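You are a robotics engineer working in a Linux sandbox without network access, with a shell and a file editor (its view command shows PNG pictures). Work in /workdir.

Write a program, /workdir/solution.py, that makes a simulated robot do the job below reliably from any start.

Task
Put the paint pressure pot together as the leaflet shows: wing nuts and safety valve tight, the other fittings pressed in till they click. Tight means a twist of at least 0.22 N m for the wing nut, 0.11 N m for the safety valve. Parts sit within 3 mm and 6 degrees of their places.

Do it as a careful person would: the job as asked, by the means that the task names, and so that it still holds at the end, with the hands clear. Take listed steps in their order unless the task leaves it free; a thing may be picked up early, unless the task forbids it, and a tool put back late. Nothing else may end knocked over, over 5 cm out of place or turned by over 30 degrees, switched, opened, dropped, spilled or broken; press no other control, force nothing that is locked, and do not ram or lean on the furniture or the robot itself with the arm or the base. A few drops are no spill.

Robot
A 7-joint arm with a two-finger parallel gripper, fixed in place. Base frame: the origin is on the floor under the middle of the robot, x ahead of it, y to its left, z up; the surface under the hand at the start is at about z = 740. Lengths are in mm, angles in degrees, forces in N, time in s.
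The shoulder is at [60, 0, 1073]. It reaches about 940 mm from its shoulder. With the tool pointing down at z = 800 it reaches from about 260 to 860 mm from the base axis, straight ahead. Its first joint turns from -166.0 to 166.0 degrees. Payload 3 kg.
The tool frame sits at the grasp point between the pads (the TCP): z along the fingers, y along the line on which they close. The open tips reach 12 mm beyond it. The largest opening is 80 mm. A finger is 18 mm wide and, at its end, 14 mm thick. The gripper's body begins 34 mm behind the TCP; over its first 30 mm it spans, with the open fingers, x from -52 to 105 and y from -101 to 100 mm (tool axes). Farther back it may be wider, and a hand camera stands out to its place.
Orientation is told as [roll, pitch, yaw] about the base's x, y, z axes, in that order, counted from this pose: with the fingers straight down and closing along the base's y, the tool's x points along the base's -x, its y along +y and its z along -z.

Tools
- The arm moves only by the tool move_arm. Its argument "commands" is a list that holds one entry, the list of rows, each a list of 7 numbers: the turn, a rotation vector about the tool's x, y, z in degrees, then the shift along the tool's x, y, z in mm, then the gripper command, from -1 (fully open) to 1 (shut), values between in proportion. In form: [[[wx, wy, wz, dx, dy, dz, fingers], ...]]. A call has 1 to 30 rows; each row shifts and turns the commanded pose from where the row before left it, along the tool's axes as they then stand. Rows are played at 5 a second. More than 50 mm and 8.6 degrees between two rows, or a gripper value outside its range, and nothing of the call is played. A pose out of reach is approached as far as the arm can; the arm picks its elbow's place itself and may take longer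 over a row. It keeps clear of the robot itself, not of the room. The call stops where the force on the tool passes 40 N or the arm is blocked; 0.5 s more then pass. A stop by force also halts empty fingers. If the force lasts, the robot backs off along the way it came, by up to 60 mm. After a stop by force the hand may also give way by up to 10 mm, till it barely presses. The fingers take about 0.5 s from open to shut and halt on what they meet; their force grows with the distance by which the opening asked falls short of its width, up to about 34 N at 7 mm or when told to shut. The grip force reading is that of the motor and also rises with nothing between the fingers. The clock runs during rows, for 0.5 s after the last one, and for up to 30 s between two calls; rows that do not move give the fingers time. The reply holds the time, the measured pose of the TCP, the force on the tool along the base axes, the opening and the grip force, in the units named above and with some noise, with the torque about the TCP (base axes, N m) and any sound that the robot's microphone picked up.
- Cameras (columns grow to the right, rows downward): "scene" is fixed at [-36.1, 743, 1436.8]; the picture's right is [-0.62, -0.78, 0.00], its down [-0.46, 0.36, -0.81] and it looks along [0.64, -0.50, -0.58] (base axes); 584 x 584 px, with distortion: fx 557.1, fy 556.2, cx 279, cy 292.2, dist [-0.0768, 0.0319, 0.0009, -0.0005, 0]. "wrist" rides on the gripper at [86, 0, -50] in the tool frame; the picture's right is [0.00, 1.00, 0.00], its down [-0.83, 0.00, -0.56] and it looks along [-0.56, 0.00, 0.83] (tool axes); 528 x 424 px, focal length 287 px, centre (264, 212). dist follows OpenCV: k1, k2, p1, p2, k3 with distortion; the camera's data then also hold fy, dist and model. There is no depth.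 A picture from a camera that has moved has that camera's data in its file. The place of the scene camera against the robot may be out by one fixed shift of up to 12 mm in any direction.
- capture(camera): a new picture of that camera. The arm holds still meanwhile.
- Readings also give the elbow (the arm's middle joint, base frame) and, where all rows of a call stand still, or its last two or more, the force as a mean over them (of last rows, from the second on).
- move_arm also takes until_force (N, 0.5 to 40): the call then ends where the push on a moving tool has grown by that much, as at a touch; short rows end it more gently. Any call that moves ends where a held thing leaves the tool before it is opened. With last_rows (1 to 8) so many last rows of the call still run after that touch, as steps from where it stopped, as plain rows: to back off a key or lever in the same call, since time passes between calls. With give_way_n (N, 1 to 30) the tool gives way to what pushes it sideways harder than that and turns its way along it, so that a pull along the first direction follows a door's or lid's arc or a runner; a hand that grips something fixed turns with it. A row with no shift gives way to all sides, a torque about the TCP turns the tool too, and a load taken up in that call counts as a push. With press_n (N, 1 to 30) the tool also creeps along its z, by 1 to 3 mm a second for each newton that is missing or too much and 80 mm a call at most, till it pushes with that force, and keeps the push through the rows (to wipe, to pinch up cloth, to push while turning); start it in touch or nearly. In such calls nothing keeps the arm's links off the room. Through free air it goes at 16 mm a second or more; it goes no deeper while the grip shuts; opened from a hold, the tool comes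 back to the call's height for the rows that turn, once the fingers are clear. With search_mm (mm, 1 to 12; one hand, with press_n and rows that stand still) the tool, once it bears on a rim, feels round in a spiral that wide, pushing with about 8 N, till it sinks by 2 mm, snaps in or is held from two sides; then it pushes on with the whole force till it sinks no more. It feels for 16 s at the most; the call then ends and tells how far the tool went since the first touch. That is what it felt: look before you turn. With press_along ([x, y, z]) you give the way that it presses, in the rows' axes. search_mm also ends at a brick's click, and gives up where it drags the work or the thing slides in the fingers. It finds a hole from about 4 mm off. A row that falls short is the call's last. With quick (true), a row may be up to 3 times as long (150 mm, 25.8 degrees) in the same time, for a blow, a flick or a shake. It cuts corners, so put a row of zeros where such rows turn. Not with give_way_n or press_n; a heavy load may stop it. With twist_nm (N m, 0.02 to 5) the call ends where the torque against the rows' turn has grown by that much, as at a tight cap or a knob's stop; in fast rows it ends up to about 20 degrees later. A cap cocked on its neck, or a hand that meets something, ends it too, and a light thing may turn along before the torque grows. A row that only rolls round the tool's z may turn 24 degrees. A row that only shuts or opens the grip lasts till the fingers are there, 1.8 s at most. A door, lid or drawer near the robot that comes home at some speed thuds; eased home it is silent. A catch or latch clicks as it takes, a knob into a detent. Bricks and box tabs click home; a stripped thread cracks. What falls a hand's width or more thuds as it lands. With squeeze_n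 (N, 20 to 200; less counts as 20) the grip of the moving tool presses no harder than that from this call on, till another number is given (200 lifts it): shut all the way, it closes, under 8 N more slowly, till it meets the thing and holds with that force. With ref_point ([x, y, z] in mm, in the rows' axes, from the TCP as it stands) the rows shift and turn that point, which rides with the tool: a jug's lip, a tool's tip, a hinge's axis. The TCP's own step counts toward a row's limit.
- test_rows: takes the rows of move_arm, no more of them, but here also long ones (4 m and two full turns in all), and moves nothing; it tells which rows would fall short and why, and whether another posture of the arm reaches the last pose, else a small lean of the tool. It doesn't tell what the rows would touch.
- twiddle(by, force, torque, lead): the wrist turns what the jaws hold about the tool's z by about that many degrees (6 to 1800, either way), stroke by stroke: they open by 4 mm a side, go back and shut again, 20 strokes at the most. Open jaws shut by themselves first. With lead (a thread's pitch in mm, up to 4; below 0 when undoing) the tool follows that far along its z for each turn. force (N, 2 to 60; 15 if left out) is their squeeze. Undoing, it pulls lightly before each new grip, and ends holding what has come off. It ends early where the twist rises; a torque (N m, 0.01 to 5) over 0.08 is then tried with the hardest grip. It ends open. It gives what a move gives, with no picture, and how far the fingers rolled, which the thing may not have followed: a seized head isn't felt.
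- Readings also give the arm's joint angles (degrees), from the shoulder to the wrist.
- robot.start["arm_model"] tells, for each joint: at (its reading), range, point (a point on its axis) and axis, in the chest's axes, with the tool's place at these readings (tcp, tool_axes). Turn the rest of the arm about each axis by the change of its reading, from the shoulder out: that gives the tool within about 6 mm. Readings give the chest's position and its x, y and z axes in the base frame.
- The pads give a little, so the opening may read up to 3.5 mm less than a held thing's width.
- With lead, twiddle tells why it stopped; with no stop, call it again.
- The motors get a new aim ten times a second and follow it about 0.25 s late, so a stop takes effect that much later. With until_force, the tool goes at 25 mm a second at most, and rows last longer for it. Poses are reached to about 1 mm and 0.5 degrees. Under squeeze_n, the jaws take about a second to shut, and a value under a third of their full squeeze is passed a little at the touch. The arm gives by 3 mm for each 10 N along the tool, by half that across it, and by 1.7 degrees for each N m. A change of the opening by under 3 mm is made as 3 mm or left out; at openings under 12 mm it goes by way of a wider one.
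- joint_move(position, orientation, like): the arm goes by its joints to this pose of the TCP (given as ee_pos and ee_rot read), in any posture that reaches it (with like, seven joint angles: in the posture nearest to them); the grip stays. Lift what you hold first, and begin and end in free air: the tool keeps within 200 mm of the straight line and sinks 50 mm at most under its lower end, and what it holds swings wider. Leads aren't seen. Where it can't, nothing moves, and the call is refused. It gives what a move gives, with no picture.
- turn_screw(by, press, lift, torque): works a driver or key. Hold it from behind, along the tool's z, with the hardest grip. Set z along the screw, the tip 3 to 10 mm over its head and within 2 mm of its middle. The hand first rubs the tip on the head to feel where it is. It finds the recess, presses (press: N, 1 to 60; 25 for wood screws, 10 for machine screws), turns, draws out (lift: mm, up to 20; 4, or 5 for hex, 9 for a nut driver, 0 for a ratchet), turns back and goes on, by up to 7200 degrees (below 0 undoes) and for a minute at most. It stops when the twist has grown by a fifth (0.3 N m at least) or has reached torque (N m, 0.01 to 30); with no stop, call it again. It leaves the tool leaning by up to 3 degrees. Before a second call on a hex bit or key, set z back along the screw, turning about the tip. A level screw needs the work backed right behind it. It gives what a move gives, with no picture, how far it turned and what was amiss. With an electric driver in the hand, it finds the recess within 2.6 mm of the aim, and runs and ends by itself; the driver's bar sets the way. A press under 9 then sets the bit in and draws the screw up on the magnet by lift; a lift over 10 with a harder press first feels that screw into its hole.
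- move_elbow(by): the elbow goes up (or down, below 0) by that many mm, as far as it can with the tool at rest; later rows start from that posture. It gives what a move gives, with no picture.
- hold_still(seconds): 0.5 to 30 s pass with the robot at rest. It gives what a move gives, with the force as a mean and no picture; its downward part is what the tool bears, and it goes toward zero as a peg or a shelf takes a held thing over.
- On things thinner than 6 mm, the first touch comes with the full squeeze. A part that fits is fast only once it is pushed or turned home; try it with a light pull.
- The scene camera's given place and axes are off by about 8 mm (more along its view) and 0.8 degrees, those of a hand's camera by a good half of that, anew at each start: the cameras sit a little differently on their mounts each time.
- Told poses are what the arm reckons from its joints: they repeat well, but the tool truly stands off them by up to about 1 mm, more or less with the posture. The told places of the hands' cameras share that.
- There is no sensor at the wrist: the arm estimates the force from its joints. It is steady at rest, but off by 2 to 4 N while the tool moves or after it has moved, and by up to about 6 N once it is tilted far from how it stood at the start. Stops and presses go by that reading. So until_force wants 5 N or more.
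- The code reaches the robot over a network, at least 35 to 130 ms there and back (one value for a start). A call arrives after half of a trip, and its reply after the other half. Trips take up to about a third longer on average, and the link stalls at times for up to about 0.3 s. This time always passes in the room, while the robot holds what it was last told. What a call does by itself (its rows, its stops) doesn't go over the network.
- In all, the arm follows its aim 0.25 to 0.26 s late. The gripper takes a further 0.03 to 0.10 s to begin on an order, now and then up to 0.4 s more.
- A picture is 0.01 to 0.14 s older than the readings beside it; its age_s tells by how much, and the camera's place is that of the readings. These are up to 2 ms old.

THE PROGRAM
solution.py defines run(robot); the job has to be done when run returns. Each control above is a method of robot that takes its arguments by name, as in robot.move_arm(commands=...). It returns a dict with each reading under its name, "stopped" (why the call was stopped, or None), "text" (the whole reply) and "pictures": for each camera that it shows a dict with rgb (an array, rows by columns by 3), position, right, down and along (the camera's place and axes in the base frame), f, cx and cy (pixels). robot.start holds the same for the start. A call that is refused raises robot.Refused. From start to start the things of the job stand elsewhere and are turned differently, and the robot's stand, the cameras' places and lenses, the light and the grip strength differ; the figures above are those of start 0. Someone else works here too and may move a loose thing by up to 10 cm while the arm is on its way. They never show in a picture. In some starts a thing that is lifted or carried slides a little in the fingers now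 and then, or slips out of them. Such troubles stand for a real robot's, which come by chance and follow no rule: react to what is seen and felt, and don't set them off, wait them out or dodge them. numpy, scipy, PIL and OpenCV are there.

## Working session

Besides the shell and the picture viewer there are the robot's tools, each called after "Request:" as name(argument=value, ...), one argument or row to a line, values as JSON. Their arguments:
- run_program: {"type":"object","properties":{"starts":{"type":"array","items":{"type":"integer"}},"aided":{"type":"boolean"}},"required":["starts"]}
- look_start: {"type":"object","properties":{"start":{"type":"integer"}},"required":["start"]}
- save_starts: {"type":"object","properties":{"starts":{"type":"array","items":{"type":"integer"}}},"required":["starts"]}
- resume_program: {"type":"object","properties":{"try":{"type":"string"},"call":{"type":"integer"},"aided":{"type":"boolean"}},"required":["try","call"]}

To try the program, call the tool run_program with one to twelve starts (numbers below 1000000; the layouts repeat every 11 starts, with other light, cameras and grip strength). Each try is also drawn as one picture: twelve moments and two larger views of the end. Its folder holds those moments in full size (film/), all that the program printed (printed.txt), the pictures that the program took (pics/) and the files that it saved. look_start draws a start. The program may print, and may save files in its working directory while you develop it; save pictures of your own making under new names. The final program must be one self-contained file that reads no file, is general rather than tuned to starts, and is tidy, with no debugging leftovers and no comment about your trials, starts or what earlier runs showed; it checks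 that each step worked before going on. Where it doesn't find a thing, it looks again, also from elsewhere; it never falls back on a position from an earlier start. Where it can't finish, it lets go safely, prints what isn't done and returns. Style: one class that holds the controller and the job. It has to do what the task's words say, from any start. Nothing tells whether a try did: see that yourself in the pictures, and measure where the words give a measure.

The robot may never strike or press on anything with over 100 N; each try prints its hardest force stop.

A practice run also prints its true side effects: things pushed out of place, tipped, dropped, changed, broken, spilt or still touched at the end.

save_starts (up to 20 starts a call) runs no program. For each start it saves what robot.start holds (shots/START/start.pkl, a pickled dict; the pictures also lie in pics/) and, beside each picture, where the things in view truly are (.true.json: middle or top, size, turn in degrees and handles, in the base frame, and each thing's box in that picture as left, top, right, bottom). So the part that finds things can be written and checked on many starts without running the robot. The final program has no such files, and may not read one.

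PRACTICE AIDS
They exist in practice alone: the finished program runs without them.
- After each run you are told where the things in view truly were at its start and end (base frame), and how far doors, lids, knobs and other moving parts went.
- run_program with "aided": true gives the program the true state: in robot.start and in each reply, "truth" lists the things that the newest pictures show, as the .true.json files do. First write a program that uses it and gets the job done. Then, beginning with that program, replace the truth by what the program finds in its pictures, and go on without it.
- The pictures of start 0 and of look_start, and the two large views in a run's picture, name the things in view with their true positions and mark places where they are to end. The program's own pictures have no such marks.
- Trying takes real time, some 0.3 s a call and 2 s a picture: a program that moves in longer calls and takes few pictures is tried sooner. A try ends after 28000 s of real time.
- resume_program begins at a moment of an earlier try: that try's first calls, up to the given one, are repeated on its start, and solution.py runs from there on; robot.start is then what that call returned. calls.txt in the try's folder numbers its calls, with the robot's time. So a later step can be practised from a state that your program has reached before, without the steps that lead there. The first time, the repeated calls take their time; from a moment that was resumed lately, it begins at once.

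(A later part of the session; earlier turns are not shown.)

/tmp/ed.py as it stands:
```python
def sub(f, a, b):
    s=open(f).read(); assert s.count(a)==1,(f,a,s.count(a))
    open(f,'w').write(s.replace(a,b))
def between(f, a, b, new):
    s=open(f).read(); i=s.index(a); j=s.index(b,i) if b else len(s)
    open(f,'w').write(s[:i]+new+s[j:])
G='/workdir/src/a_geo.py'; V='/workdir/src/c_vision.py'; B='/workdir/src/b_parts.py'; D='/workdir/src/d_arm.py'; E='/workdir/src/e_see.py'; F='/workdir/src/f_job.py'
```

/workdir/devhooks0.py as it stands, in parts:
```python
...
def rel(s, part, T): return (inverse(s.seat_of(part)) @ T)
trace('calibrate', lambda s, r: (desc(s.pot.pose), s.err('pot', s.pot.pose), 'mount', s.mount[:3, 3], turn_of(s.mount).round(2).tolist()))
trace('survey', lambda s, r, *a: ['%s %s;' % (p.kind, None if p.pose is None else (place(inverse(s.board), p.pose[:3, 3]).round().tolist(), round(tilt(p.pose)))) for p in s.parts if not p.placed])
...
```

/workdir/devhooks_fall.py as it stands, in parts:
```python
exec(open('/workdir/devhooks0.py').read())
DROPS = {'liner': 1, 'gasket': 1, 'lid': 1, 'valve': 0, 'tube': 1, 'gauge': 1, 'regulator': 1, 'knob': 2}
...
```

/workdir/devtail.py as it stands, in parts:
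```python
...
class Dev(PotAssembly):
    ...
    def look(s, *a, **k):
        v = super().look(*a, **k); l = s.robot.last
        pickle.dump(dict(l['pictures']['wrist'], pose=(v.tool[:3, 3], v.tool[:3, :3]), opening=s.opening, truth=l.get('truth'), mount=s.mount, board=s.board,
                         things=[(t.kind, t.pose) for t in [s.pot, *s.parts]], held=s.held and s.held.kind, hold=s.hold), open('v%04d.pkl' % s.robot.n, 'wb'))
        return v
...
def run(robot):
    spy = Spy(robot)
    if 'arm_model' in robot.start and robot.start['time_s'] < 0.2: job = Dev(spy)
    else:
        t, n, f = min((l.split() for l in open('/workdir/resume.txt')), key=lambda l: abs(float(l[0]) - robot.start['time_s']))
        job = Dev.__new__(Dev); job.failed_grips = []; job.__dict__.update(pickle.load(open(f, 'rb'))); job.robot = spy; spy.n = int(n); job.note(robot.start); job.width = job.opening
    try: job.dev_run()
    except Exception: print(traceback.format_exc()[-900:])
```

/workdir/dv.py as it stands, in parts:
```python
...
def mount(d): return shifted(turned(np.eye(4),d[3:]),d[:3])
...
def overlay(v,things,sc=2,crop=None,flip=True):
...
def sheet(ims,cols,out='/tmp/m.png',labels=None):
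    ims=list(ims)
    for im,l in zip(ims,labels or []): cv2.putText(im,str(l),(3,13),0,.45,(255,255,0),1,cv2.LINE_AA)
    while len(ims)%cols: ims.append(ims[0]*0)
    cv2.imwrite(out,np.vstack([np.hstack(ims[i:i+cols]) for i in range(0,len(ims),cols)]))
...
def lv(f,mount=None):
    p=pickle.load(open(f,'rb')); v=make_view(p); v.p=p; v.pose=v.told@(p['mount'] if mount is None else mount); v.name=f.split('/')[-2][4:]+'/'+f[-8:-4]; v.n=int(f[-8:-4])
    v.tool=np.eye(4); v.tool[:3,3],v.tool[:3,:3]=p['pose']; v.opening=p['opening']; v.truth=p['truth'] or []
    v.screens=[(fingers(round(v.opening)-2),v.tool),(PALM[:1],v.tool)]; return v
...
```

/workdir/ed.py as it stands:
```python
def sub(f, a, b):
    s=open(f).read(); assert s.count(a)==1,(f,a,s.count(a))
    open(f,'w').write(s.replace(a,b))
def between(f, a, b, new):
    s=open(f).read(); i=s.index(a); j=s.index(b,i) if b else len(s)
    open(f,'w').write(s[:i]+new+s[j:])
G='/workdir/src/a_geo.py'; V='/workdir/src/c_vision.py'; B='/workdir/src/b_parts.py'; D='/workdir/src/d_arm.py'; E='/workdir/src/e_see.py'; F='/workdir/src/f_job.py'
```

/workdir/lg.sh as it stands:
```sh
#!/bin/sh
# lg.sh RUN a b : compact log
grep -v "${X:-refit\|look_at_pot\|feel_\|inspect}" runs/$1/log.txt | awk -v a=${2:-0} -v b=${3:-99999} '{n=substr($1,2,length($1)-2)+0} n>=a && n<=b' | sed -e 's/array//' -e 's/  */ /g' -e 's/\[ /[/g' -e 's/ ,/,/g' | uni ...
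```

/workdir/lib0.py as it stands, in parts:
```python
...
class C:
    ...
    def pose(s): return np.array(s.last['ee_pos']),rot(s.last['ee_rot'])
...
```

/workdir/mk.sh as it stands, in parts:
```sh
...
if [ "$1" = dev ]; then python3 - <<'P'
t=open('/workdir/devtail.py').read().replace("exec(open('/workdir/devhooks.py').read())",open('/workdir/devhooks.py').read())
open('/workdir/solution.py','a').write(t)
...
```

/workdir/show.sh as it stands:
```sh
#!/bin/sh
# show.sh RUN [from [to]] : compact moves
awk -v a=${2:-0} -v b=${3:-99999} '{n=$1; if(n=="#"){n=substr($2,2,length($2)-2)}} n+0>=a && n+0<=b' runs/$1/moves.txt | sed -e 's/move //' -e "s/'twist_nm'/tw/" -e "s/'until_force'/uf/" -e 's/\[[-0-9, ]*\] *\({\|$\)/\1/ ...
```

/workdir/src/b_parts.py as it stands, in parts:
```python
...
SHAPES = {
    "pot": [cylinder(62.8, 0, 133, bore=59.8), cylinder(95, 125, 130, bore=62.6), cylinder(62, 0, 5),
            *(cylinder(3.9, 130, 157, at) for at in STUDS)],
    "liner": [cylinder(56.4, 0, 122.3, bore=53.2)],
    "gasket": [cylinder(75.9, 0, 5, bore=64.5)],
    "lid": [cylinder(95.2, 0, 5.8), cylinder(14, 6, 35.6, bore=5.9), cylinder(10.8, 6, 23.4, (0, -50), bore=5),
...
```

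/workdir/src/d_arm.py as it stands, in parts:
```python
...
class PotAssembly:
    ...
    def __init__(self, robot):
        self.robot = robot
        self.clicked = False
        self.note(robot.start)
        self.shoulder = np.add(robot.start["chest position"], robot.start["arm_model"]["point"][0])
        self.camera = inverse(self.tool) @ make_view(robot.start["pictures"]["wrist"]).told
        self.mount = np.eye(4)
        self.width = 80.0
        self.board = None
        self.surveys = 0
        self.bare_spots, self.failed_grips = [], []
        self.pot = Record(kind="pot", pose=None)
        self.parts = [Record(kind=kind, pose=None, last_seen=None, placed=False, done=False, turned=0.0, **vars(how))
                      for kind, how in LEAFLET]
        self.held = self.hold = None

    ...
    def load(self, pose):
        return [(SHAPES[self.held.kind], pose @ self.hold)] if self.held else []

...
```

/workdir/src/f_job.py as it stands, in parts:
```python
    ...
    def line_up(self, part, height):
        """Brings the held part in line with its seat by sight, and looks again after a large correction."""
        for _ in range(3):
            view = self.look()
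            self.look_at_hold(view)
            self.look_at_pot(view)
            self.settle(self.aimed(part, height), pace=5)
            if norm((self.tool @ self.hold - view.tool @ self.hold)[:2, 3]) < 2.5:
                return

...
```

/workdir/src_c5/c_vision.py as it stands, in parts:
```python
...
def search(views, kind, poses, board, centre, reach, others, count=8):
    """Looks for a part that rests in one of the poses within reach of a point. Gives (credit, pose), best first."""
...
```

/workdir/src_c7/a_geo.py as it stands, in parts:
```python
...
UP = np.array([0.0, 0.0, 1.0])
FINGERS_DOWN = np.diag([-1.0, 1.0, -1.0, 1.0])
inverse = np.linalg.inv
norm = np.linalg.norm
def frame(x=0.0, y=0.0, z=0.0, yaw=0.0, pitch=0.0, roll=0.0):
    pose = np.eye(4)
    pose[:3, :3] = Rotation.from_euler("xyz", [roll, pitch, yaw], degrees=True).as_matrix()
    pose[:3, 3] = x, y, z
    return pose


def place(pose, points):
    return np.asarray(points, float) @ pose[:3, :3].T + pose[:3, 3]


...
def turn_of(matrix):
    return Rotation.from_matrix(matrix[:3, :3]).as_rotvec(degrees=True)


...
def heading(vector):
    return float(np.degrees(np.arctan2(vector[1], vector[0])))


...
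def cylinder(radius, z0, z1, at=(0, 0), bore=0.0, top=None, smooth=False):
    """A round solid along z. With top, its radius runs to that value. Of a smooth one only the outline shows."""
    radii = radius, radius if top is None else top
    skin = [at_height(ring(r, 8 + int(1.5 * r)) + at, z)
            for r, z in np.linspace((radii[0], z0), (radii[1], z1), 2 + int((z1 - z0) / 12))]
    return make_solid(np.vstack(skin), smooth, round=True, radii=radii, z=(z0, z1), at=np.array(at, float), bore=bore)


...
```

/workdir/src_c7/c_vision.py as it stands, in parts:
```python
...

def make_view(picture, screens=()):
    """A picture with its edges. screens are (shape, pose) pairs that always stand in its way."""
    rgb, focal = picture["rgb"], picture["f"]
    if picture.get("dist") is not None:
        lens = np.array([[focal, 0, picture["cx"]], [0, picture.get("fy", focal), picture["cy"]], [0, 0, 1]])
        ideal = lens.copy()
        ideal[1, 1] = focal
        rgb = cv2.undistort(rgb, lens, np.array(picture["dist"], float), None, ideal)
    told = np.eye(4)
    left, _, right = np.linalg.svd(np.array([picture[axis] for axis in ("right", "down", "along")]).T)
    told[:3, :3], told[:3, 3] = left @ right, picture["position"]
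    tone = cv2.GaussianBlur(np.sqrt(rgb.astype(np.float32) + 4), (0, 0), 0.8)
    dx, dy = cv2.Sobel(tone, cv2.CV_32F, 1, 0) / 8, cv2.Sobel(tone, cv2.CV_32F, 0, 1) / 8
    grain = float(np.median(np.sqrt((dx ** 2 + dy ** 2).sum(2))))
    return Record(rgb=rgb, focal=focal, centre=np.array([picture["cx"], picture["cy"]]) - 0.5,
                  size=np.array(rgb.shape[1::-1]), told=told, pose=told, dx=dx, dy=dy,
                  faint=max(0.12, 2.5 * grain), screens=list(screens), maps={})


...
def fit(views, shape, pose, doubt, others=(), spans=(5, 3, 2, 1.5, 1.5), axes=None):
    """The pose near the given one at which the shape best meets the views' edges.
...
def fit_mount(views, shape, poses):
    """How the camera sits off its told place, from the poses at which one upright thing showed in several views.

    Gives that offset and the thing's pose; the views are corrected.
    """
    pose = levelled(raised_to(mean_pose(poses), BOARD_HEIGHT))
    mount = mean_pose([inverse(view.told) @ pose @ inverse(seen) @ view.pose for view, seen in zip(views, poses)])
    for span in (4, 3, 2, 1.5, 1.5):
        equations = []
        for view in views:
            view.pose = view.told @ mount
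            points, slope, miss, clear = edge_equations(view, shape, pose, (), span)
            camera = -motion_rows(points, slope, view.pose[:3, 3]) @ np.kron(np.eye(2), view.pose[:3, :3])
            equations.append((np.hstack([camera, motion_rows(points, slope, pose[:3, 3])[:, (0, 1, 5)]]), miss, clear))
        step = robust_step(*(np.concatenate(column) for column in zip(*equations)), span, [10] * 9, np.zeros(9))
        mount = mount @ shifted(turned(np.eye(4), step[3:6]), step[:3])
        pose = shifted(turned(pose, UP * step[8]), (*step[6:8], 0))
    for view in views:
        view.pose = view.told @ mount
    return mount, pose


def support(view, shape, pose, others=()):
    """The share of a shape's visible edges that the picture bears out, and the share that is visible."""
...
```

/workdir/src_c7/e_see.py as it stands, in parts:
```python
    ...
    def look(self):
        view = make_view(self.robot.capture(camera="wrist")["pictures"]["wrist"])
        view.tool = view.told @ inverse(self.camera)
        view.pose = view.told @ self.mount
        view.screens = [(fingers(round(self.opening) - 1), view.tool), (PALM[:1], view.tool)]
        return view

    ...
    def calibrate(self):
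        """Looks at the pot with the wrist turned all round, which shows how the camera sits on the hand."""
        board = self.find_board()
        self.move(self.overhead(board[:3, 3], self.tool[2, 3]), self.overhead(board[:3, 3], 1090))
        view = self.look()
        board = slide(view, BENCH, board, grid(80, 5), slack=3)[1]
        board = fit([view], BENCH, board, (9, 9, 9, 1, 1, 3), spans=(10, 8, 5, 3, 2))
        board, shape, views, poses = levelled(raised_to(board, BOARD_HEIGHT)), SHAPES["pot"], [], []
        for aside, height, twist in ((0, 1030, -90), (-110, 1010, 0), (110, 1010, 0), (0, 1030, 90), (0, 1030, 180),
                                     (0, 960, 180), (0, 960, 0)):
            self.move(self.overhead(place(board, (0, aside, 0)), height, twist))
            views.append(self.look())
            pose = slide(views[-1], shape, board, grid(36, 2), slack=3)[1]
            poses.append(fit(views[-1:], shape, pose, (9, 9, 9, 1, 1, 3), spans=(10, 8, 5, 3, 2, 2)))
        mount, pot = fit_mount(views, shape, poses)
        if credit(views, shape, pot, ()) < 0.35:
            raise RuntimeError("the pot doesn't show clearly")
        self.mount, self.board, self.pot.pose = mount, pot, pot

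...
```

```bash
cd /workdir && cat > t25.py <<'E'
from dv import *
import re
for r in sys.argv[1:]:
    ee={}; last=None
    for l in open(f'runs/{r}/moves.txt'):
        if l[0]=='#': continue
        n=int(l.split()[0]); m=re.search(r' t [0-9.]+ (\[.*?\]) (\[.*?\]) F',l)
        if m: last=frame(*eval(m[1]),*eval(m[2])[::-1])@FINGERS_DOWN
        ee[n]=last
    D=[];B=[];Y=[]
    for f in sorted(glob.glob(f'runs/{r}/v*.pkl')):
        p=pickle.load(open(f,'rb')); T=np.eye(4); T[:3,3],T[:3,:3]=p['pose']; E=ee[int(f[-8:-4])]
        d=inverse(E)@T; D.append([*d[:3,3],*turn_of(d)]); B.append(T[:3,3]-E[:3,3]); Y.append(heading(-E[:3,0]))
    D,B=np.array(D),np.array(B); print(r,'tool axes',D.mean(0),D.std(0),'base',B.mean(0),B.std(0))
    if len(sys.argv)==2:
        for y,d,b in list(zip(Y,D,B))[:14]: print(round(y),d,b)
E
python3 t25.py 037_start82; python3 t25.py 037_start8{0,3,5} 036_start{79,87} 023_start0
```

```text
037_start82 tool axes [ 1.59 -0.48  0.19  0.04 -0.03 -0.  ] [0.71 0.53 0.18 0.04 0.03 0.03] base [ 1.   -1.18 -0.23] [0.88 0.58 0.21]
58 [ 0.77 -0.7   0.34  0.01 -0.04 -0.02] [ 0.18 -1.02 -0.34]
-33 [ 0.44  0.5   0.19 -0.01  0.02 -0.05] [-0.09  0.66 -0.19]
48 [ 0.95 -0.65 -0.16  0.03 -0.01  0.07] [-0.15 -1.14  0.16]
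65 [ 1.08 -1.07  0.13 -0.02 -0.05  0.  ] [ 0.51 -1.43 -0.13]
147 [ 2.58 -0.07  0.18  0.12 -0.04 -0.02] [ 2.2  -1.36 -0.19]
-123 [ 1.95  1.35  0.29  0.1   0.02 -0.07] [ 2.19  0.89 -0.28]
-123 [1.73 1.6  0.3  0.06 0.04 0.04] [ 2.29  0.57 -0.3 ]
56 [ 0.88 -0.84 -0.01 -0.02 -0.    0.02] [ 0.22 -1.2   0.01]
45 [ 1.02 -0.49  0.07  0.02 -0.06 -0.04] [-0.38 -1.06 -0.07]
45 [ 0.59 -0.5   0.03 -0.04 -0.01  0.05] [-0.06 -0.77 -0.03]
45 [ 0.72 -0.61  0.18 -0.01  0.02 -0.04] [-0.08 -0.95 -0.18]
45 [ 0.65 -1.01  0.01 -0.05 -0.02  0.03] [ 0.25 -1.17 -0.01]
0 [ 0.56 -0.02  0.42  0.02  0.04  0.04] [-0.42 -0.02 -0.56]
0 [ 0.43 -0.13  0.38 -0.01  0.02  0.04] [-0.31 -0.13 -0.49]
037_start80 tool axes [ 0.74  0.78 -0.1   0.01 -0.04 -0.01] [0.68 0.74 0.21 0.05 0.05 0.04] base [-0.72 -0.78  0.09] [0.67 0.77 0.19]
037_start83 tool axes [ 0.9   0.46  0.01  0.02 -0.07  0.02] [0.68 0.68 0.19 0.05 0.06 0.03] base [-0.51 -0.9  -0.01] [0.57 0.74 0.19]
037_start85 tool axes [ 0.69 -1.28 -0.05  0.05  0.01 -0.05] [0.53 0.48 0.18 0.04 0.04 0.03] base [ 1.36 -0.37  0.06] [0.62 0.51 0.18]
036_start79 tool axes [ 0.12  0.49 -0.2   0.03 -0.07  0.03] [0.58 0.65 0.18 0.07 0.08 0.03] base [-0.29 -0.49  0.19] [0.6  0.59 0.18]
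036_start87 tool axes [ 0.41  0.74 -0.04  0.07  0.04 -0.03] [0.71 0.76 0.21 0.03 0.03 0.03] base [-0.43 -0.64  0.01] [0.78 0.78 0.17]
023_start0 tool axes [-0.76  0.81 -0.12 -0.07 -0.07  0.01] [0.68 0.54 0.24 0.07 0.08 0.03] base [-0.58  0.87  0.12] [0.73 0.59 0.24]
```

```bash
cd /workdir && cat >> t25.py <<'E'
    Rs=np.array([frame(yaw=y)[:2,:2] for y in Y]); A=np.concatenate([np.tile(np.eye(2),(len(Y),1,1)),Rs],2).reshape(-1,4)
    x=np.linalg.lstsq(A,B[:,:2].ravel(),rcond=None)[0]; res=norm((B[:,:2].ravel()-A@x).reshape(-1,2),axis=1)
    print('    a,b',x,'res 50/90/100',np.percentile(res,[50,90,100]),'rot',np.percentile(norm(D[:,3:]-D[:,3:].mean(0),axis=1),[50,90,100]), re.search(r'calibrate.*?(ERR.*?\])',open(f'runs/{r}/log.txt').read())[1])
E
python3 t25.py 037_start8{0,2,3,5} 036_start{79,87} 032_start67 035_start7{1,6} | grep a,b; python3 - <<'E'
import pickle
s=pickle.load(open('/workdir/shots/0/start.pkl','rb')); p=s['pictures']['wrist']; print({k:v for k,v in p.items() if k!='rgb'}); print(s['ee_pos'],s['ee_rot'])
E
```

```text
    a,b [ 0.01 -1.32 -0.05  1.34] res 50/90/100 [0.19 0.39 0.61] rot [0.07 0.13 0.17] ERR [-0.2 -1.3 -0.5]
    a,b [ 1.13 -0.25 -1.37  0.27] res 50/90/100 [0.18 0.32 0.46] rot [0.06 0.09 0.12] ERR [ 1.3  0.  -0.5]
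    a,b [ 0.32 -1.28 -0.38  1.23] res 50/90/100 [0.17 0.34 0.81] rot [0.07 0.13 0.19] ERR [ 0.2 -1.4 -0.5]
    a,b [ 0.93  0.33 -0.95 -0.6 ] res 50/90/100 [0.2  0.36 0.63] rot [0.06 0.09 0.14] ERR [ 1.  -0.2 -0.5]
    a,b [-0.12 -1.03  0.25  0.96] res 50/90/100 [0.18 0.31 0.38] rot [0.1  0.15 0.23] ERR [-0.3 -0.6 -0.5]
    a,b [ 0.12 -1.31  0.08  1.38] res 50/90/100 [0.17 0.28 0.52] rot [0.05 0.07 0.09] ERR [-0.2  0.4 -0.5]
    a,b [ 1.02  0.84 -0.96 -0.94] res 50/90/100 [0.19 0.38 0.48] rot [0.08 0.12 0.16] ERR [ 0.7  0.6 -0.5]
    a,b [-0.38  0.91  0.34 -0.87] res 50/90/100 [0.19 0.35 0.89] rot [0.08 0.13 0.22] ERR [-0.3  1.6 -0.5]
    a,b [ 0.76 -0.59 -1.03  0.44] res 50/90/100 [0.2 0.4 1. ] rot [0.07 0.12 0.18] ERR [ 0.6 -0.8 -0.5]
{'position': array([ 464. ,  -97.3, 1196.9]), 'right': array([-1.1e-03,  1.0e+00,  4.0e-04]), 'down': array([8.282e-01, 7.000e-04, 5.605e-01]), 'along': array([ 0.5605,  0.001 , -0.8282]), 'f': 286.6, 'cx': 264.0, 'cy': 212.0, 'age_s': 0.044}
[551.4, -97.1, 1147.2] [0.0, 0.0, 0.0]
```

```bash
cd /workdir && cat > /tmp/e15.py <<'E'
exec(open('/tmp/ed.py').read())
sub(V,'''    told = np.eye(4)
''','''    pose = np.eye(4)
''')
sub(V,'told[:3, :3], told[:3, 3] = left','pose[:3, :3], pose[:3, 3] = left')
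sub(V,'told=told, pose=told, dx=dx','pose=pose, dx=dx')
sub(V,'def make_view(picture, screens=()):\n    """A picture with its edges. screens are (shape, pose) pairs that always stand in its way."""','def make_view(picture):\n    """A picture with its edges. Its screens are (shape, pose) pairs that always stand in its way."""')
sub(V,'screens=list(screens)','screens=[]')
sub(V,'''    """How the camera sits off its told place, from the poses at which one upright thing showed in several views.

    Gives that offset and the thing's pose; the views are corrected.''','''    """How the camera sits on the hand, from the poses at which one upright thing showed in several views.

    Gives the camera's pose in the tool's axes and the thing's pose; the views are corrected.''')
s=open(V).read().replace('view.told','view.tool'); open(V,'w').write(s)
sub(D,'''make_view(robot.start["pictures"]["wrist"]).told
        self.mount = np.eye(4)
''','''make_view(robot.start["pictures"]["wrist"]).pose
''')
sub(E,'''        view.tool = view.told @ inverse(self.camera)
        view.pose = view.told @ self.mount
''','''        view.tool, view.pose = self.tool, self.tool @ self.camera
''')
sub(E,'self.mount, self.board, self.pot.pose = mount, pot, pot','self.camera, self.board, self.pot.pose = mount, pot, pot')
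sub('/workdir/devtail.py',"mount=s.mount, board","mount=inverse(make_view(l['pictures']['wrist']).pose) @ v.pose, board")
sub('/workdir/devtail.py',"job.robot = spy;","job.camera = job.camera @ job.__dict__.pop('mount', np.eye(4)); job.robot = spy;")
sub('/workdir/devhooks0.py',"'mount', s.mount[:3, 3], turn_of(s.mount).round(2).tolist()","'camera', s.camera[:3, 3]")
sub('/workdir/dv.py',"v=make_view(p); v.p=p;","v=make_view(p); v.told=v.pose; v.p=p;")
E
python3 /tmp/e15.py; grep -n "told\|mount" src/*.py | cut -c1-150; X="refit\|feel_\|plan_grip\|hunt" W=140 ./lg.sh 037_start85 108 150; W=150 ./show.sh 037_start85 115 132 | grep -v "^#"; python3 - <<'E'
from dv import *
for n in (112,120,122,124):
    v=lv(f'runs/037_start85/v{n:04d}.pkl'); t=[t for t in v.truth if t['name']=='pot lid'][0]; print(n,t['centre'],t['tilt'],t['yaw'],v.tool[:3,3],None if v.p['hold'] is None else v.p['hold'][:3,3], place(inverse(v.tool),t['centre']))
E
```

```text
src/b_parts.py:33:    grip over its base, and on its wall if that radius is given. Its seat is told from the base of the part that it
src/b_parts.py:95:    """Whether a part that shows at this pose, told from its seat, is home. Large parts are measured more finely."""
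src/c_vision.py:122:def fit_mount(views, shape, poses):
src/c_vision.py:128:    mount = mean_pose([inverse(view.tool) @ pose @ inverse(seen) @ view.pose for view, seen in zip(views, poses)])
src/c_vision.py:132:            view.pose = view.tool @ mount
src/c_vision.py:137:        mount = mount @ shifted(turned(np.eye(4), step[3:6]), step[:3])
src/c_vision.py:140:        view.pose = view.tool @ mount
src/c_vision.py:141:    return mount, pose
src/e_see.py:38:        mount, pot = fit_mount(views, shape, poses)
src/e_see.py:41:        self.camera, self.board, self.pot.pose = mount, pot, pot
src/f_job.py:348:        """Where a fitted part shows, as told from its seat; None if it doesn't show clearly."""
[110] look_at_pot [362.3 496. 752. ] t0.0 y45.0 ERR [1.3 0. -0.5] (true t0 y-45.0)
[110] sight gasket [0.4 -1.5 0. ] t0.1 y-20.2 ERR [0.7 0.2 0.5] (true t0 y-65.0)
[110] inspect gasket
[110] STATE gasket t 203.4 cpu 72
[112] locate lid True [203.3 676.4 764. ] t0.1 y45.1 ERR [1.3 0.4 -0.2] (true t0 y-45.0)
[119] pick lid op 26.4 hold [0.6 -0. 26.5] [0.0, 0.0, -1.0]
[120] TROUBLE in look_at_hold the lid doesn't show in the fingers
[122] TROUBLE in look_at_hold the lid doesn't show in the fingers
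[124] TROUBLE in look_at_hold the lid doesn't show in the fingers
[131] put_down
[131] set_aside
[133] locate lid True [597.3 234.3 752.2] t0.2 y61.5 ERR [0.3 0.3 0. ] (true t0 y-29.0)
[135] locate lid True [597.2 234.1 752. ] t0.1 y61.5 ERR [0.2 0.1 -0.2] (true t0 y-29.0)
[140] pick lid op 28.0 hold [0.7 0. 30. ] [-0.0, -0.0, -1.0]
[141] look_at_hold 0.53 [0.3 0.5 29.7] [-0.1 0.1 0. ] ERR [1.1 -0. -0.4] (true t0 y-28.0)
[143] look_at_hold 0.55 [0.8 0.5 29.4] [-0.1 0.4 0. ] ERR [0.7 -0.3 0.4] (true t0 y-45.0)
[143] look_at_pot [362.3 496. 752. ] t0.0 y45.0 ERR [1.3 0. -0.5] (true t0 y-45.0)
[145] bring [0.1 0. 26.5] t0.2 y-0.4
[146] lower [0.6 0.4 0.2] t0.1 y0.2 [-0.6, 2.3, -4.1]
[149] look_at_pot [362.4 495.8 752. ] t0.0 y45.3 ERR [1.5 -0.2 -0.5] (true t0 y-45.0)
[149] sight lid [1. -0.2 -0.1] t0.1 y-0.1 ERR [0.4 0.4 -0.3] (true t0 y-45.0)
[149] inspect lid
[149] STATE lid t 293.5 cpu 104
115 2  t 211.2 [204.1, 676.1, 807.9] [0.4, 0.0, 105.1] F [-0.2, 0.3, -0.3] T [0.28, -0.09, -0.1] op 42.0 0.1 
116 2  t 212.2 [202.8, 676.4, 808.2] [0.0, -0.3, 105.0] F [-0.7, 1.3, -0.2] T [0.09, -0.1, -0.08] op 42.0 0.0 
117 8 {uf: 9} t 214.4 [203.6, 677.4, 790.4] [0.0, 0.2, 105.1] F [0.1, 0.8, -0.7] T [0.2, 0.0, -0.17] op 42.0 0.1 
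118 1  t 215.5 [202.7, 677.0, 790.5] [0.1, 0.2, 105.1] F [-1.9, -0.9, -0.5] T [0.26, 0.06, -0.11] op 27.2 24.9 
119 5 {uf: 18} t 217.2 [203.7, 676.8, 809.3] [0.1, 0.3, 105.0] F [-0.8, 1.2, -5.9] T [0.08, -0.1, -0.02] op 26.4 25.0 
120 capture 
121 9 {uf: 15} t 220.8 [203.8, 676.8, 849.2] [0.1, 0.2, 105.1] F [-0.3, 0.6, -6.7] T [0.15, 0.07, -0.24] op 25.6 25.1 
122 capture 
123 9 {uf: 15} t 224.5 [203.5, 677.2, 889.1] [0.0, 0.2, 105.0] F [-1.4, 0.9, -5.6] T [0.14, -0.24, -0.02] op 25.6 24.8 
124 capture 
125 9 {uf: 15} t 228.1 [203.1, 677.0, 928.4] [0.0, 0.2, 105.1] F [-0.4, 0.7, -6.6] T [0.0, -0.07, -0.04] op 25.6 25.0 
126 27  t 255.7 [597.1, 234.3, 808.4] [-0.2, 0.3, 128.3] F [0.4, 0.1, -6.3] T [0.21, -0.03, -0.15] op 25.6 25.4 
127 22 {uf: 6} t 258.4 [595.0, 234.8, 797.4] [-0.1, 0.2, 128.8] F [-0.7, 1.3, -5.8] T [0.16, -0.17, -0.08] op 25.6 25.0 {'row 10: the force on the too
128 15 {uf: 6} t 259.6 [595.0, 234.7, 797.4] [-0.1, 0.2, 128.8] F [-0.5, 0.9, -5.8] T [0.24, -0.14, -0.06] op 25.6 24.6 {'row 3: the force on the tool
129 15 {uf: 6} t 261.0 [595.1, 234.8, 797.4] [-0.1, 0.2, 128.8] F [-0.5, 0.7, -5.8] T [0.25, -0.17, -0.16] op 25.6 24.8 {'row 3: the force on the tool
130 1  t 262.0 [595.2, 234.8, 797.6] [-0.1, 0.2, 128.8] F [-0.5, 0.3, -0.9] T [0.2, -0.2, -0.14] op 36.8 0.0 
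131 3  t 263.2 [595.2, 235.0, 837.6] [-0.1, 0.2, 128.8] F [0.2, -0.1, 0.0] T [0.23, -0.12, -0.03] op 36.8 0.0 
132 12  t 266.4 [596.0, 234.0, 896.7] [0.0, 0.0, 69.0] F [-0.4, 0.5, -0.5] T [0.28, -0.15, -0.11] op 41.6 0.2 
112 [202.0, 676.0, 782.0] 0 -45.0 [204.84 676.01 889.97] [-1.16 70.42 12.92] [ -0.96   3.16 107.96]
120 [204.0, 676.0, 783.0] 0 -50.0 [205.35 676.16 809.66] [ 0.65 -0.   26.51] [-0.32  1.36 26.66]
122 [204.0, 676.0, 822.0] 0 -52.0 [205.68 676.5  849.31] [ 0.65 -0.   26.51] [-0.06  1.75 27.31]
124 [204.0, 676.0, 862.0] 0 -52.0 [205.39 676.88 889.08] [ 0.65 -0.   26.51] [ 0.37  1.59 27.08]
```

```bash
cd /workdir && cat > t26.py <<'E'
from dv import *
import re
from scipy.optimize import minimize
data=[]
for r in ('037_start80','037_start82','037_start83','037_start85','036_start87','032_start67'):
    for l in open(f'runs/{r}/log.txt'):
        m=re.match(r'\[(\d+)\] (locate knob True|sight knob|look_at_hold|TROUBLE in look_at_hold)',l)
        if m:
            v=lv(f'runs/{r}/v{int(m[1]):04d}.pkl')
            if 'hold' in m[2] and v.p['held']!='knob': continue
            t=[t for t in v.truth if t['name']=='regulator knob']
            if not t or t[0]['tilt']>3: continue
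            th=[(SHAPES[k],T) for k,T in v.p['things'] if T is not None and k!='knob']
            T=v.tool@v.p['hold'] if 'hold' in m[2] else [T for k,T in v.p['things'] if k=='knob'][0]
            if T is not None: data.append((m[2][:6],v,T,th,t[0]))
def model(p):
    r,H,f,g,a,b=p
    return [cylinder(r,g,H-f,smooth=True),cylinder(r-b,0,g,top=r,smooth=True),cylinder(r,H-f,H-.3*f,top=r-.3*a,smooth=True),cylinder(r-.3*a,H-.3*f,H,top=r-a,smooth=True)]
def ev(sh,show=False):
    out=[];P=[]
    for k,v,T,th,t in data:
        T=fit([v],sh,T,(3,3,3,1,1,1),th); out.append(support(v,sh,T,th)[0]); P.append(T)
    return (np.array(out),P) if show else -np.mean(out)
if __name__=='__main__':
    print(len(data),[d[0] for d in data][:8]); print(ev(SHAPES['knob'],1)[0])
    p0=np.array([15.6,22,5,3,5,3]); print(ev(model(p0),1)[0])
    r=minimize(lambda p:ev(model(p)),p0,method='Nelder-Mead',options=dict(maxfev=260,initial_simplex=[p0,*(p0+np.diag([.4,1,1.5,1.5,1.5,1.5]))]))
    print(r.x,r.fun); sc,P=ev(model(r.x),1); print(sc)
    sheet([overlay(v,[(model(r.x),T)],3,(T[:3,3]+10*UP,240 if k in('look_a','TROUBL') else 240)) for (k,v,_,th,t),T in list(zip(data,P))[:6]],3)
E
timeout 570 python3 t26.py
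```

```text
28 ['locate', 'look_a', 'locate', 'locate', 'look_a', 'look_a', 'sight ', 'locate']
[0.78 0.59 0.2  0.8  0.61 0.49 0.73 0.62 0.61 0.53 0.53 0.65 0.71 0.78 0.54 0.53 0.76 0.76 0.58 0.49 0.53 0.75 0.84 0.72 0.64 0.76 0.6  0.72]
[0.66 0.63 0.26 0.65 0.58 0.34 0.54 0.59 0.72 0.66 0.66 0.63 0.69 0.62 0.5  0.4  0.68 0.64 0.5  0.63 0.33 0.68 0.73 0.72 0.65 0.74 0.65 0.7 ]
[16.15 23.45  5.61  0.05  3.58  5.  ] -0.8597505658408479
[0.97 0.75 0.03 0.97 0.78 0.67 0.96 0.87 0.85 0.9  0.92 0.95 0.91 0.98 0.79 0.81 0.97 0.97 0.86 0.85 0.84 0.97 0.98 0.84 0.85 0.98 0.85 0.98]/workdir/src/a_geo.py:153: RuntimeWarning: divide by zero encountered in scalar divide
  slope = (solid.radii[1] - solid.radii[0]) / (solid.z[1] - solid.z[0])
/workdir/src/a_geo.py:182: RuntimeWarning: divide by zero encountered in scalar divide
  slope = (solid.radii[1] - solid.radii[0]) / (solid.z[1] - solid.z[0])
/workdir/src/a_geo.py:167: RuntimeWarning: invalid value encountered in subtract
  root = np.sqrt(np.maximum(b * b - a * ((start[:, :2] ** 2).sum(1) - radius ** 2), 0))
```

View /tmp/m.png

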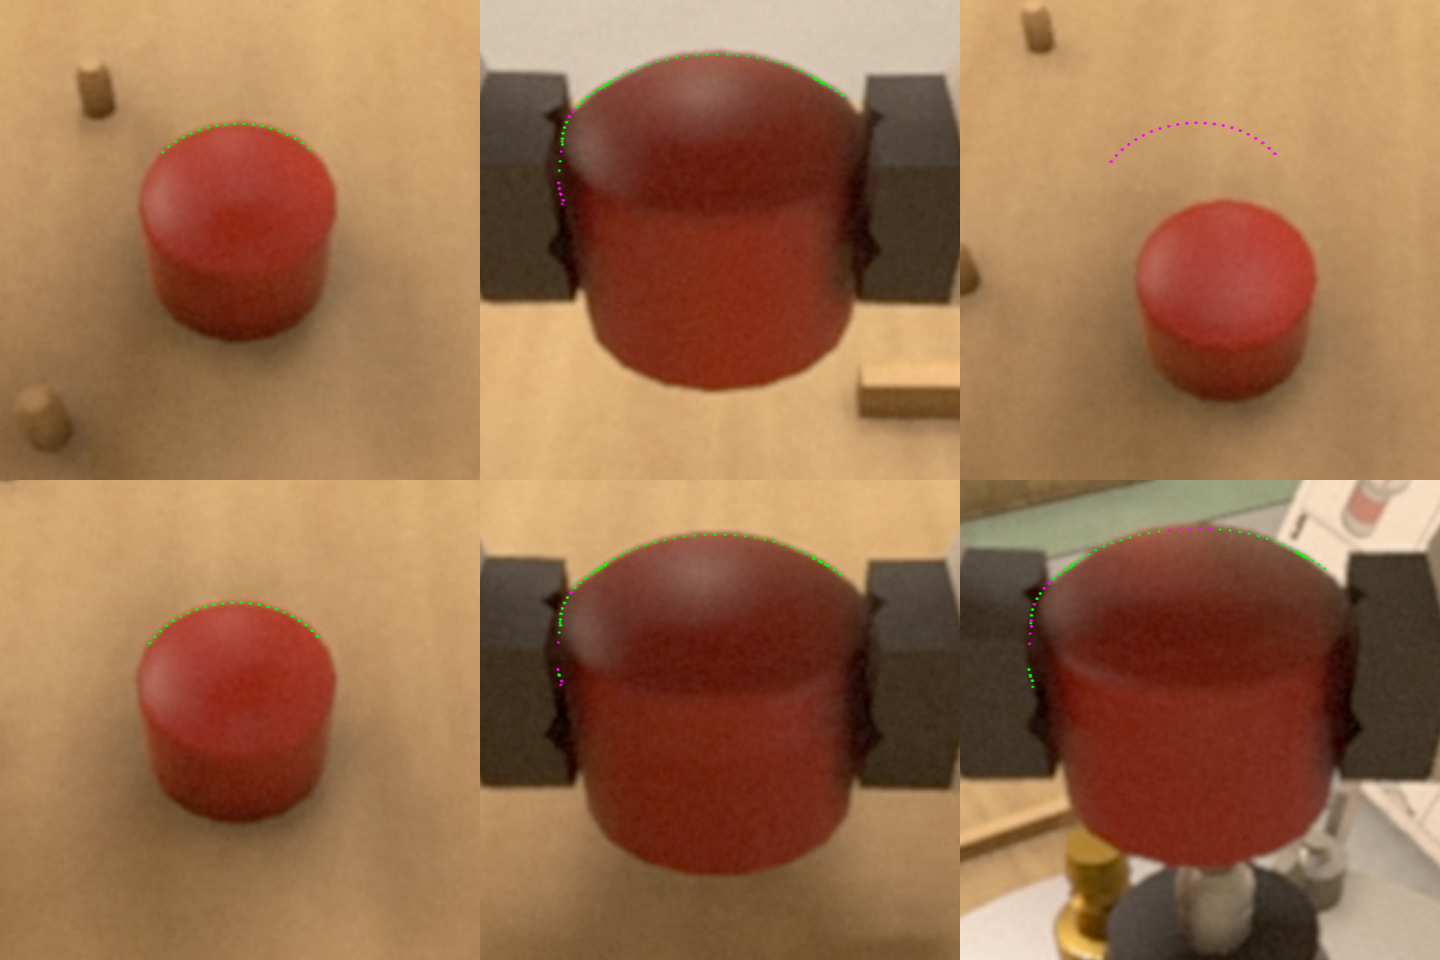

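```bash
cd /workdir && X="refit\|feel_\|plan_grip\|hunt" W=140 ./lg.sh 037_start80 532 556; W=150 ./show.sh 037_start80 538 546 | grep -v "^#"; python3 - <<'E'
from dv import *
ims=[]
for n in (541,543,545):
    v=lv(f'runs/037_start80/v{n:04d}.pkl'); t=[t for t in v.truth if t['name']=='regulator knob'][0]; print(n,t['centre'],t['tilt'],t['yaw'],v.tool[:3,3],v.p['hold'][:3,3], place(inverse(v.tool),t['centre']))
    T=v.tool@v.p['hold']; ims.append(overlay(v,[(SHAPES['knob'],T)],3,(T[:3,3]+10*UP,240)))
sheet(ims,3)
E
```

```text
[532] look_at_pot [706. 142.8 752. ] t0.0 y-0.2 ERR [-0. -1.2 -0.5] (true t0 y-90.0)
[532] sight regulator [-0.8 1.7 -1.1] t1.2 y60.0 ERR [-0.5 -0.2 -1.3] (true t0 y-31.0)
[532] inspect regulator
[532] STATE regulator t 1179.8 cpu 227
[534] locate knob True [565.1 355.1 751.9] t0.5 y-0.0 ERR [0.2 -1.8 -1. ] (true t0 y-62.0)
[540] pick knob op 30.6 hold [-0. 0. 17.6] [-0.01, 0.0, -1.0]
[541] look_at_hold 0.61 [-9.6 2.5 7.4] [-0.3 19.3 0. ] ERR [-3.2 9.5 8.1] (true t0 y-62.0)
[543] TROUBLE in look_at_hold the knob doesn't show in the fingers
[545] TROUBLE in look_at_hold the knob doesn't show in the fingers
[552] put_down
[552] set_aside
[554] locate knob True [589.2 388.7 750.9] t1.5 y0.0 ERR [0.1 -1. -2. ] (true t0 y-10.0)
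[556] locate knob True [589. 388.5 751. ] t0.8 y-0.0 ERR [0. -1.4 -1.9] (true t0 y-10.0)
538 1  t 1192.1 [565.8, 355.1, 769.5] [0.1, 0.0, 90.1] F [-2.1, 0.2, 0.8] T [0.22, -0.04, 0.1] op 30.6 35.9 
539 5 {uf: 18} t 1193.7 [565.2, 354.7, 789.6] [0.1, 0.0, 90.1] F [-0.7, 0.0, 0.8] T [0.14, 0.01, -0.21] op 30.6 36.7 
540 6  t 1195.5 [630.4, 355.0, 859.5] [0.1, 0.0, 90.1] F [-0.8, 0.6, -0.1] T [0.09, 0.0, 0.1] op 30.6 35.7 
541 capture 
542 14  t 1199.8 [700.9, 134.3, 987.5] [-0.3, -19.0, 60.7] F [-2.0, 0.6, 0.4] T [-0.01, -0.21, -0.09] op 30.6 36.1 
543 capture 
544 9 {uf: 15} t 1202.7 [700.3, 134.5, 1027.3] [-0.3, -19.0, 60.7] F [-1.8, 1.0, 0.0] T [0.09, -0.11, -0.28] op 30.6 36.3 
545 capture 
546 9 {uf: 15} t 1205.6 [700.2, 133.6, 1067.5] [-0.3, -19.0, 60.7] F [-2.0, -0.4, -0.2] T [0.12, -0.15, -0.19] op 30.6 35.9 
541 [630.0, 357.0, 854.0] 0 -62.0 [629.24 353.56 859.91] [-0.04  0.   17.63] [-3.43 -0.79  5.92]
543 [703.0, 137.0, 982.0] 19 -90.0 [699.46 133.03 987.59] [-9.57  2.55  7.41] [-3.08 -1.11  6.99]
545 [702.0, 138.0, 1022.0] 19 -90.0 [ 698.83  133.45 1027.31] [-9.57  2.55  7.41] [-3.48 -0.52  6.82]
```

View /tmp/m.png

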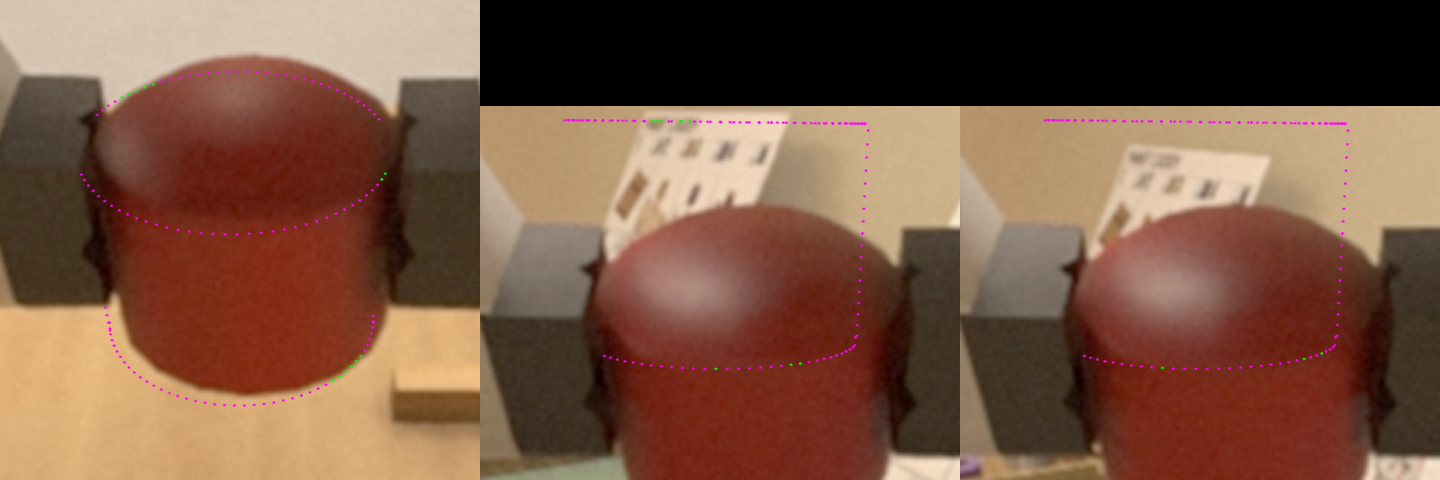

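```bash
cd /workdir && python3 - <<'E'
s=open('t26.py').read()
i=s.index('def model'); j=s.index('def ev')
s=s[:i]+'''def model(p):
    r,h,d,a=p
    return [cylinder(r,0,h),cylinder(r-.3,h,h+.6*d,top=r-a,smooth=True),cylinder(r-a,h+.6*d,h+d,top=4,smooth=True)]
'''+s[j:]
s=s.replace("p0=np.array([15.6,22,5,3,5,3])","p0=np.array([15.6,19,3.5,5])").replace("[.4,1,1.5,1.5,1.5,1.5]","[.4,1,1,1.5]").replace("maxfev=260","maxfev=90").replace("if T is not None: data","if T is not None and (r,int(m[1]))!=('037_start80',554): data").replace("[:6]],3)","[:3]],3)")
open('t26.py','w').write(s)
E
timeout 570 python3 t26.py
```

```text
27 ['locate', 'look_a', 'locate', 'look_a', 'look_a', 'sight ', 'locate', 'look_a']
[0.78 0.59 0.8  0.61 0.49 0.73 0.62 0.61 0.53 0.53 0.65 0.71 0.78 0.54 0.53 0.76 0.76 0.58 0.49 0.53 0.75 0.84 0.72 0.64 0.76 0.6  0.72]
[0.78 0.47 0.79 0.45 0.37 0.7  0.6  0.58 0.55 0.57 0.69 0.72 0.77 0.3  0.43 0.75 0.74 0.45 0.48 0.41 0.74 0.85 0.73 0.66 0.73 0.63 0.77]
[15.53 20.78  4.16  4.03] -0.7435479771355316
[0.8  0.78 0.81 0.78 0.69 0.75 0.64 0.72 0.68 0.7  0.67 0.72 0.8  0.69 0.74 0.78 0.79 0.73 0.74 0.75 0.77 0.84 0.74 0.74 0.78 0.73 0.74]
```

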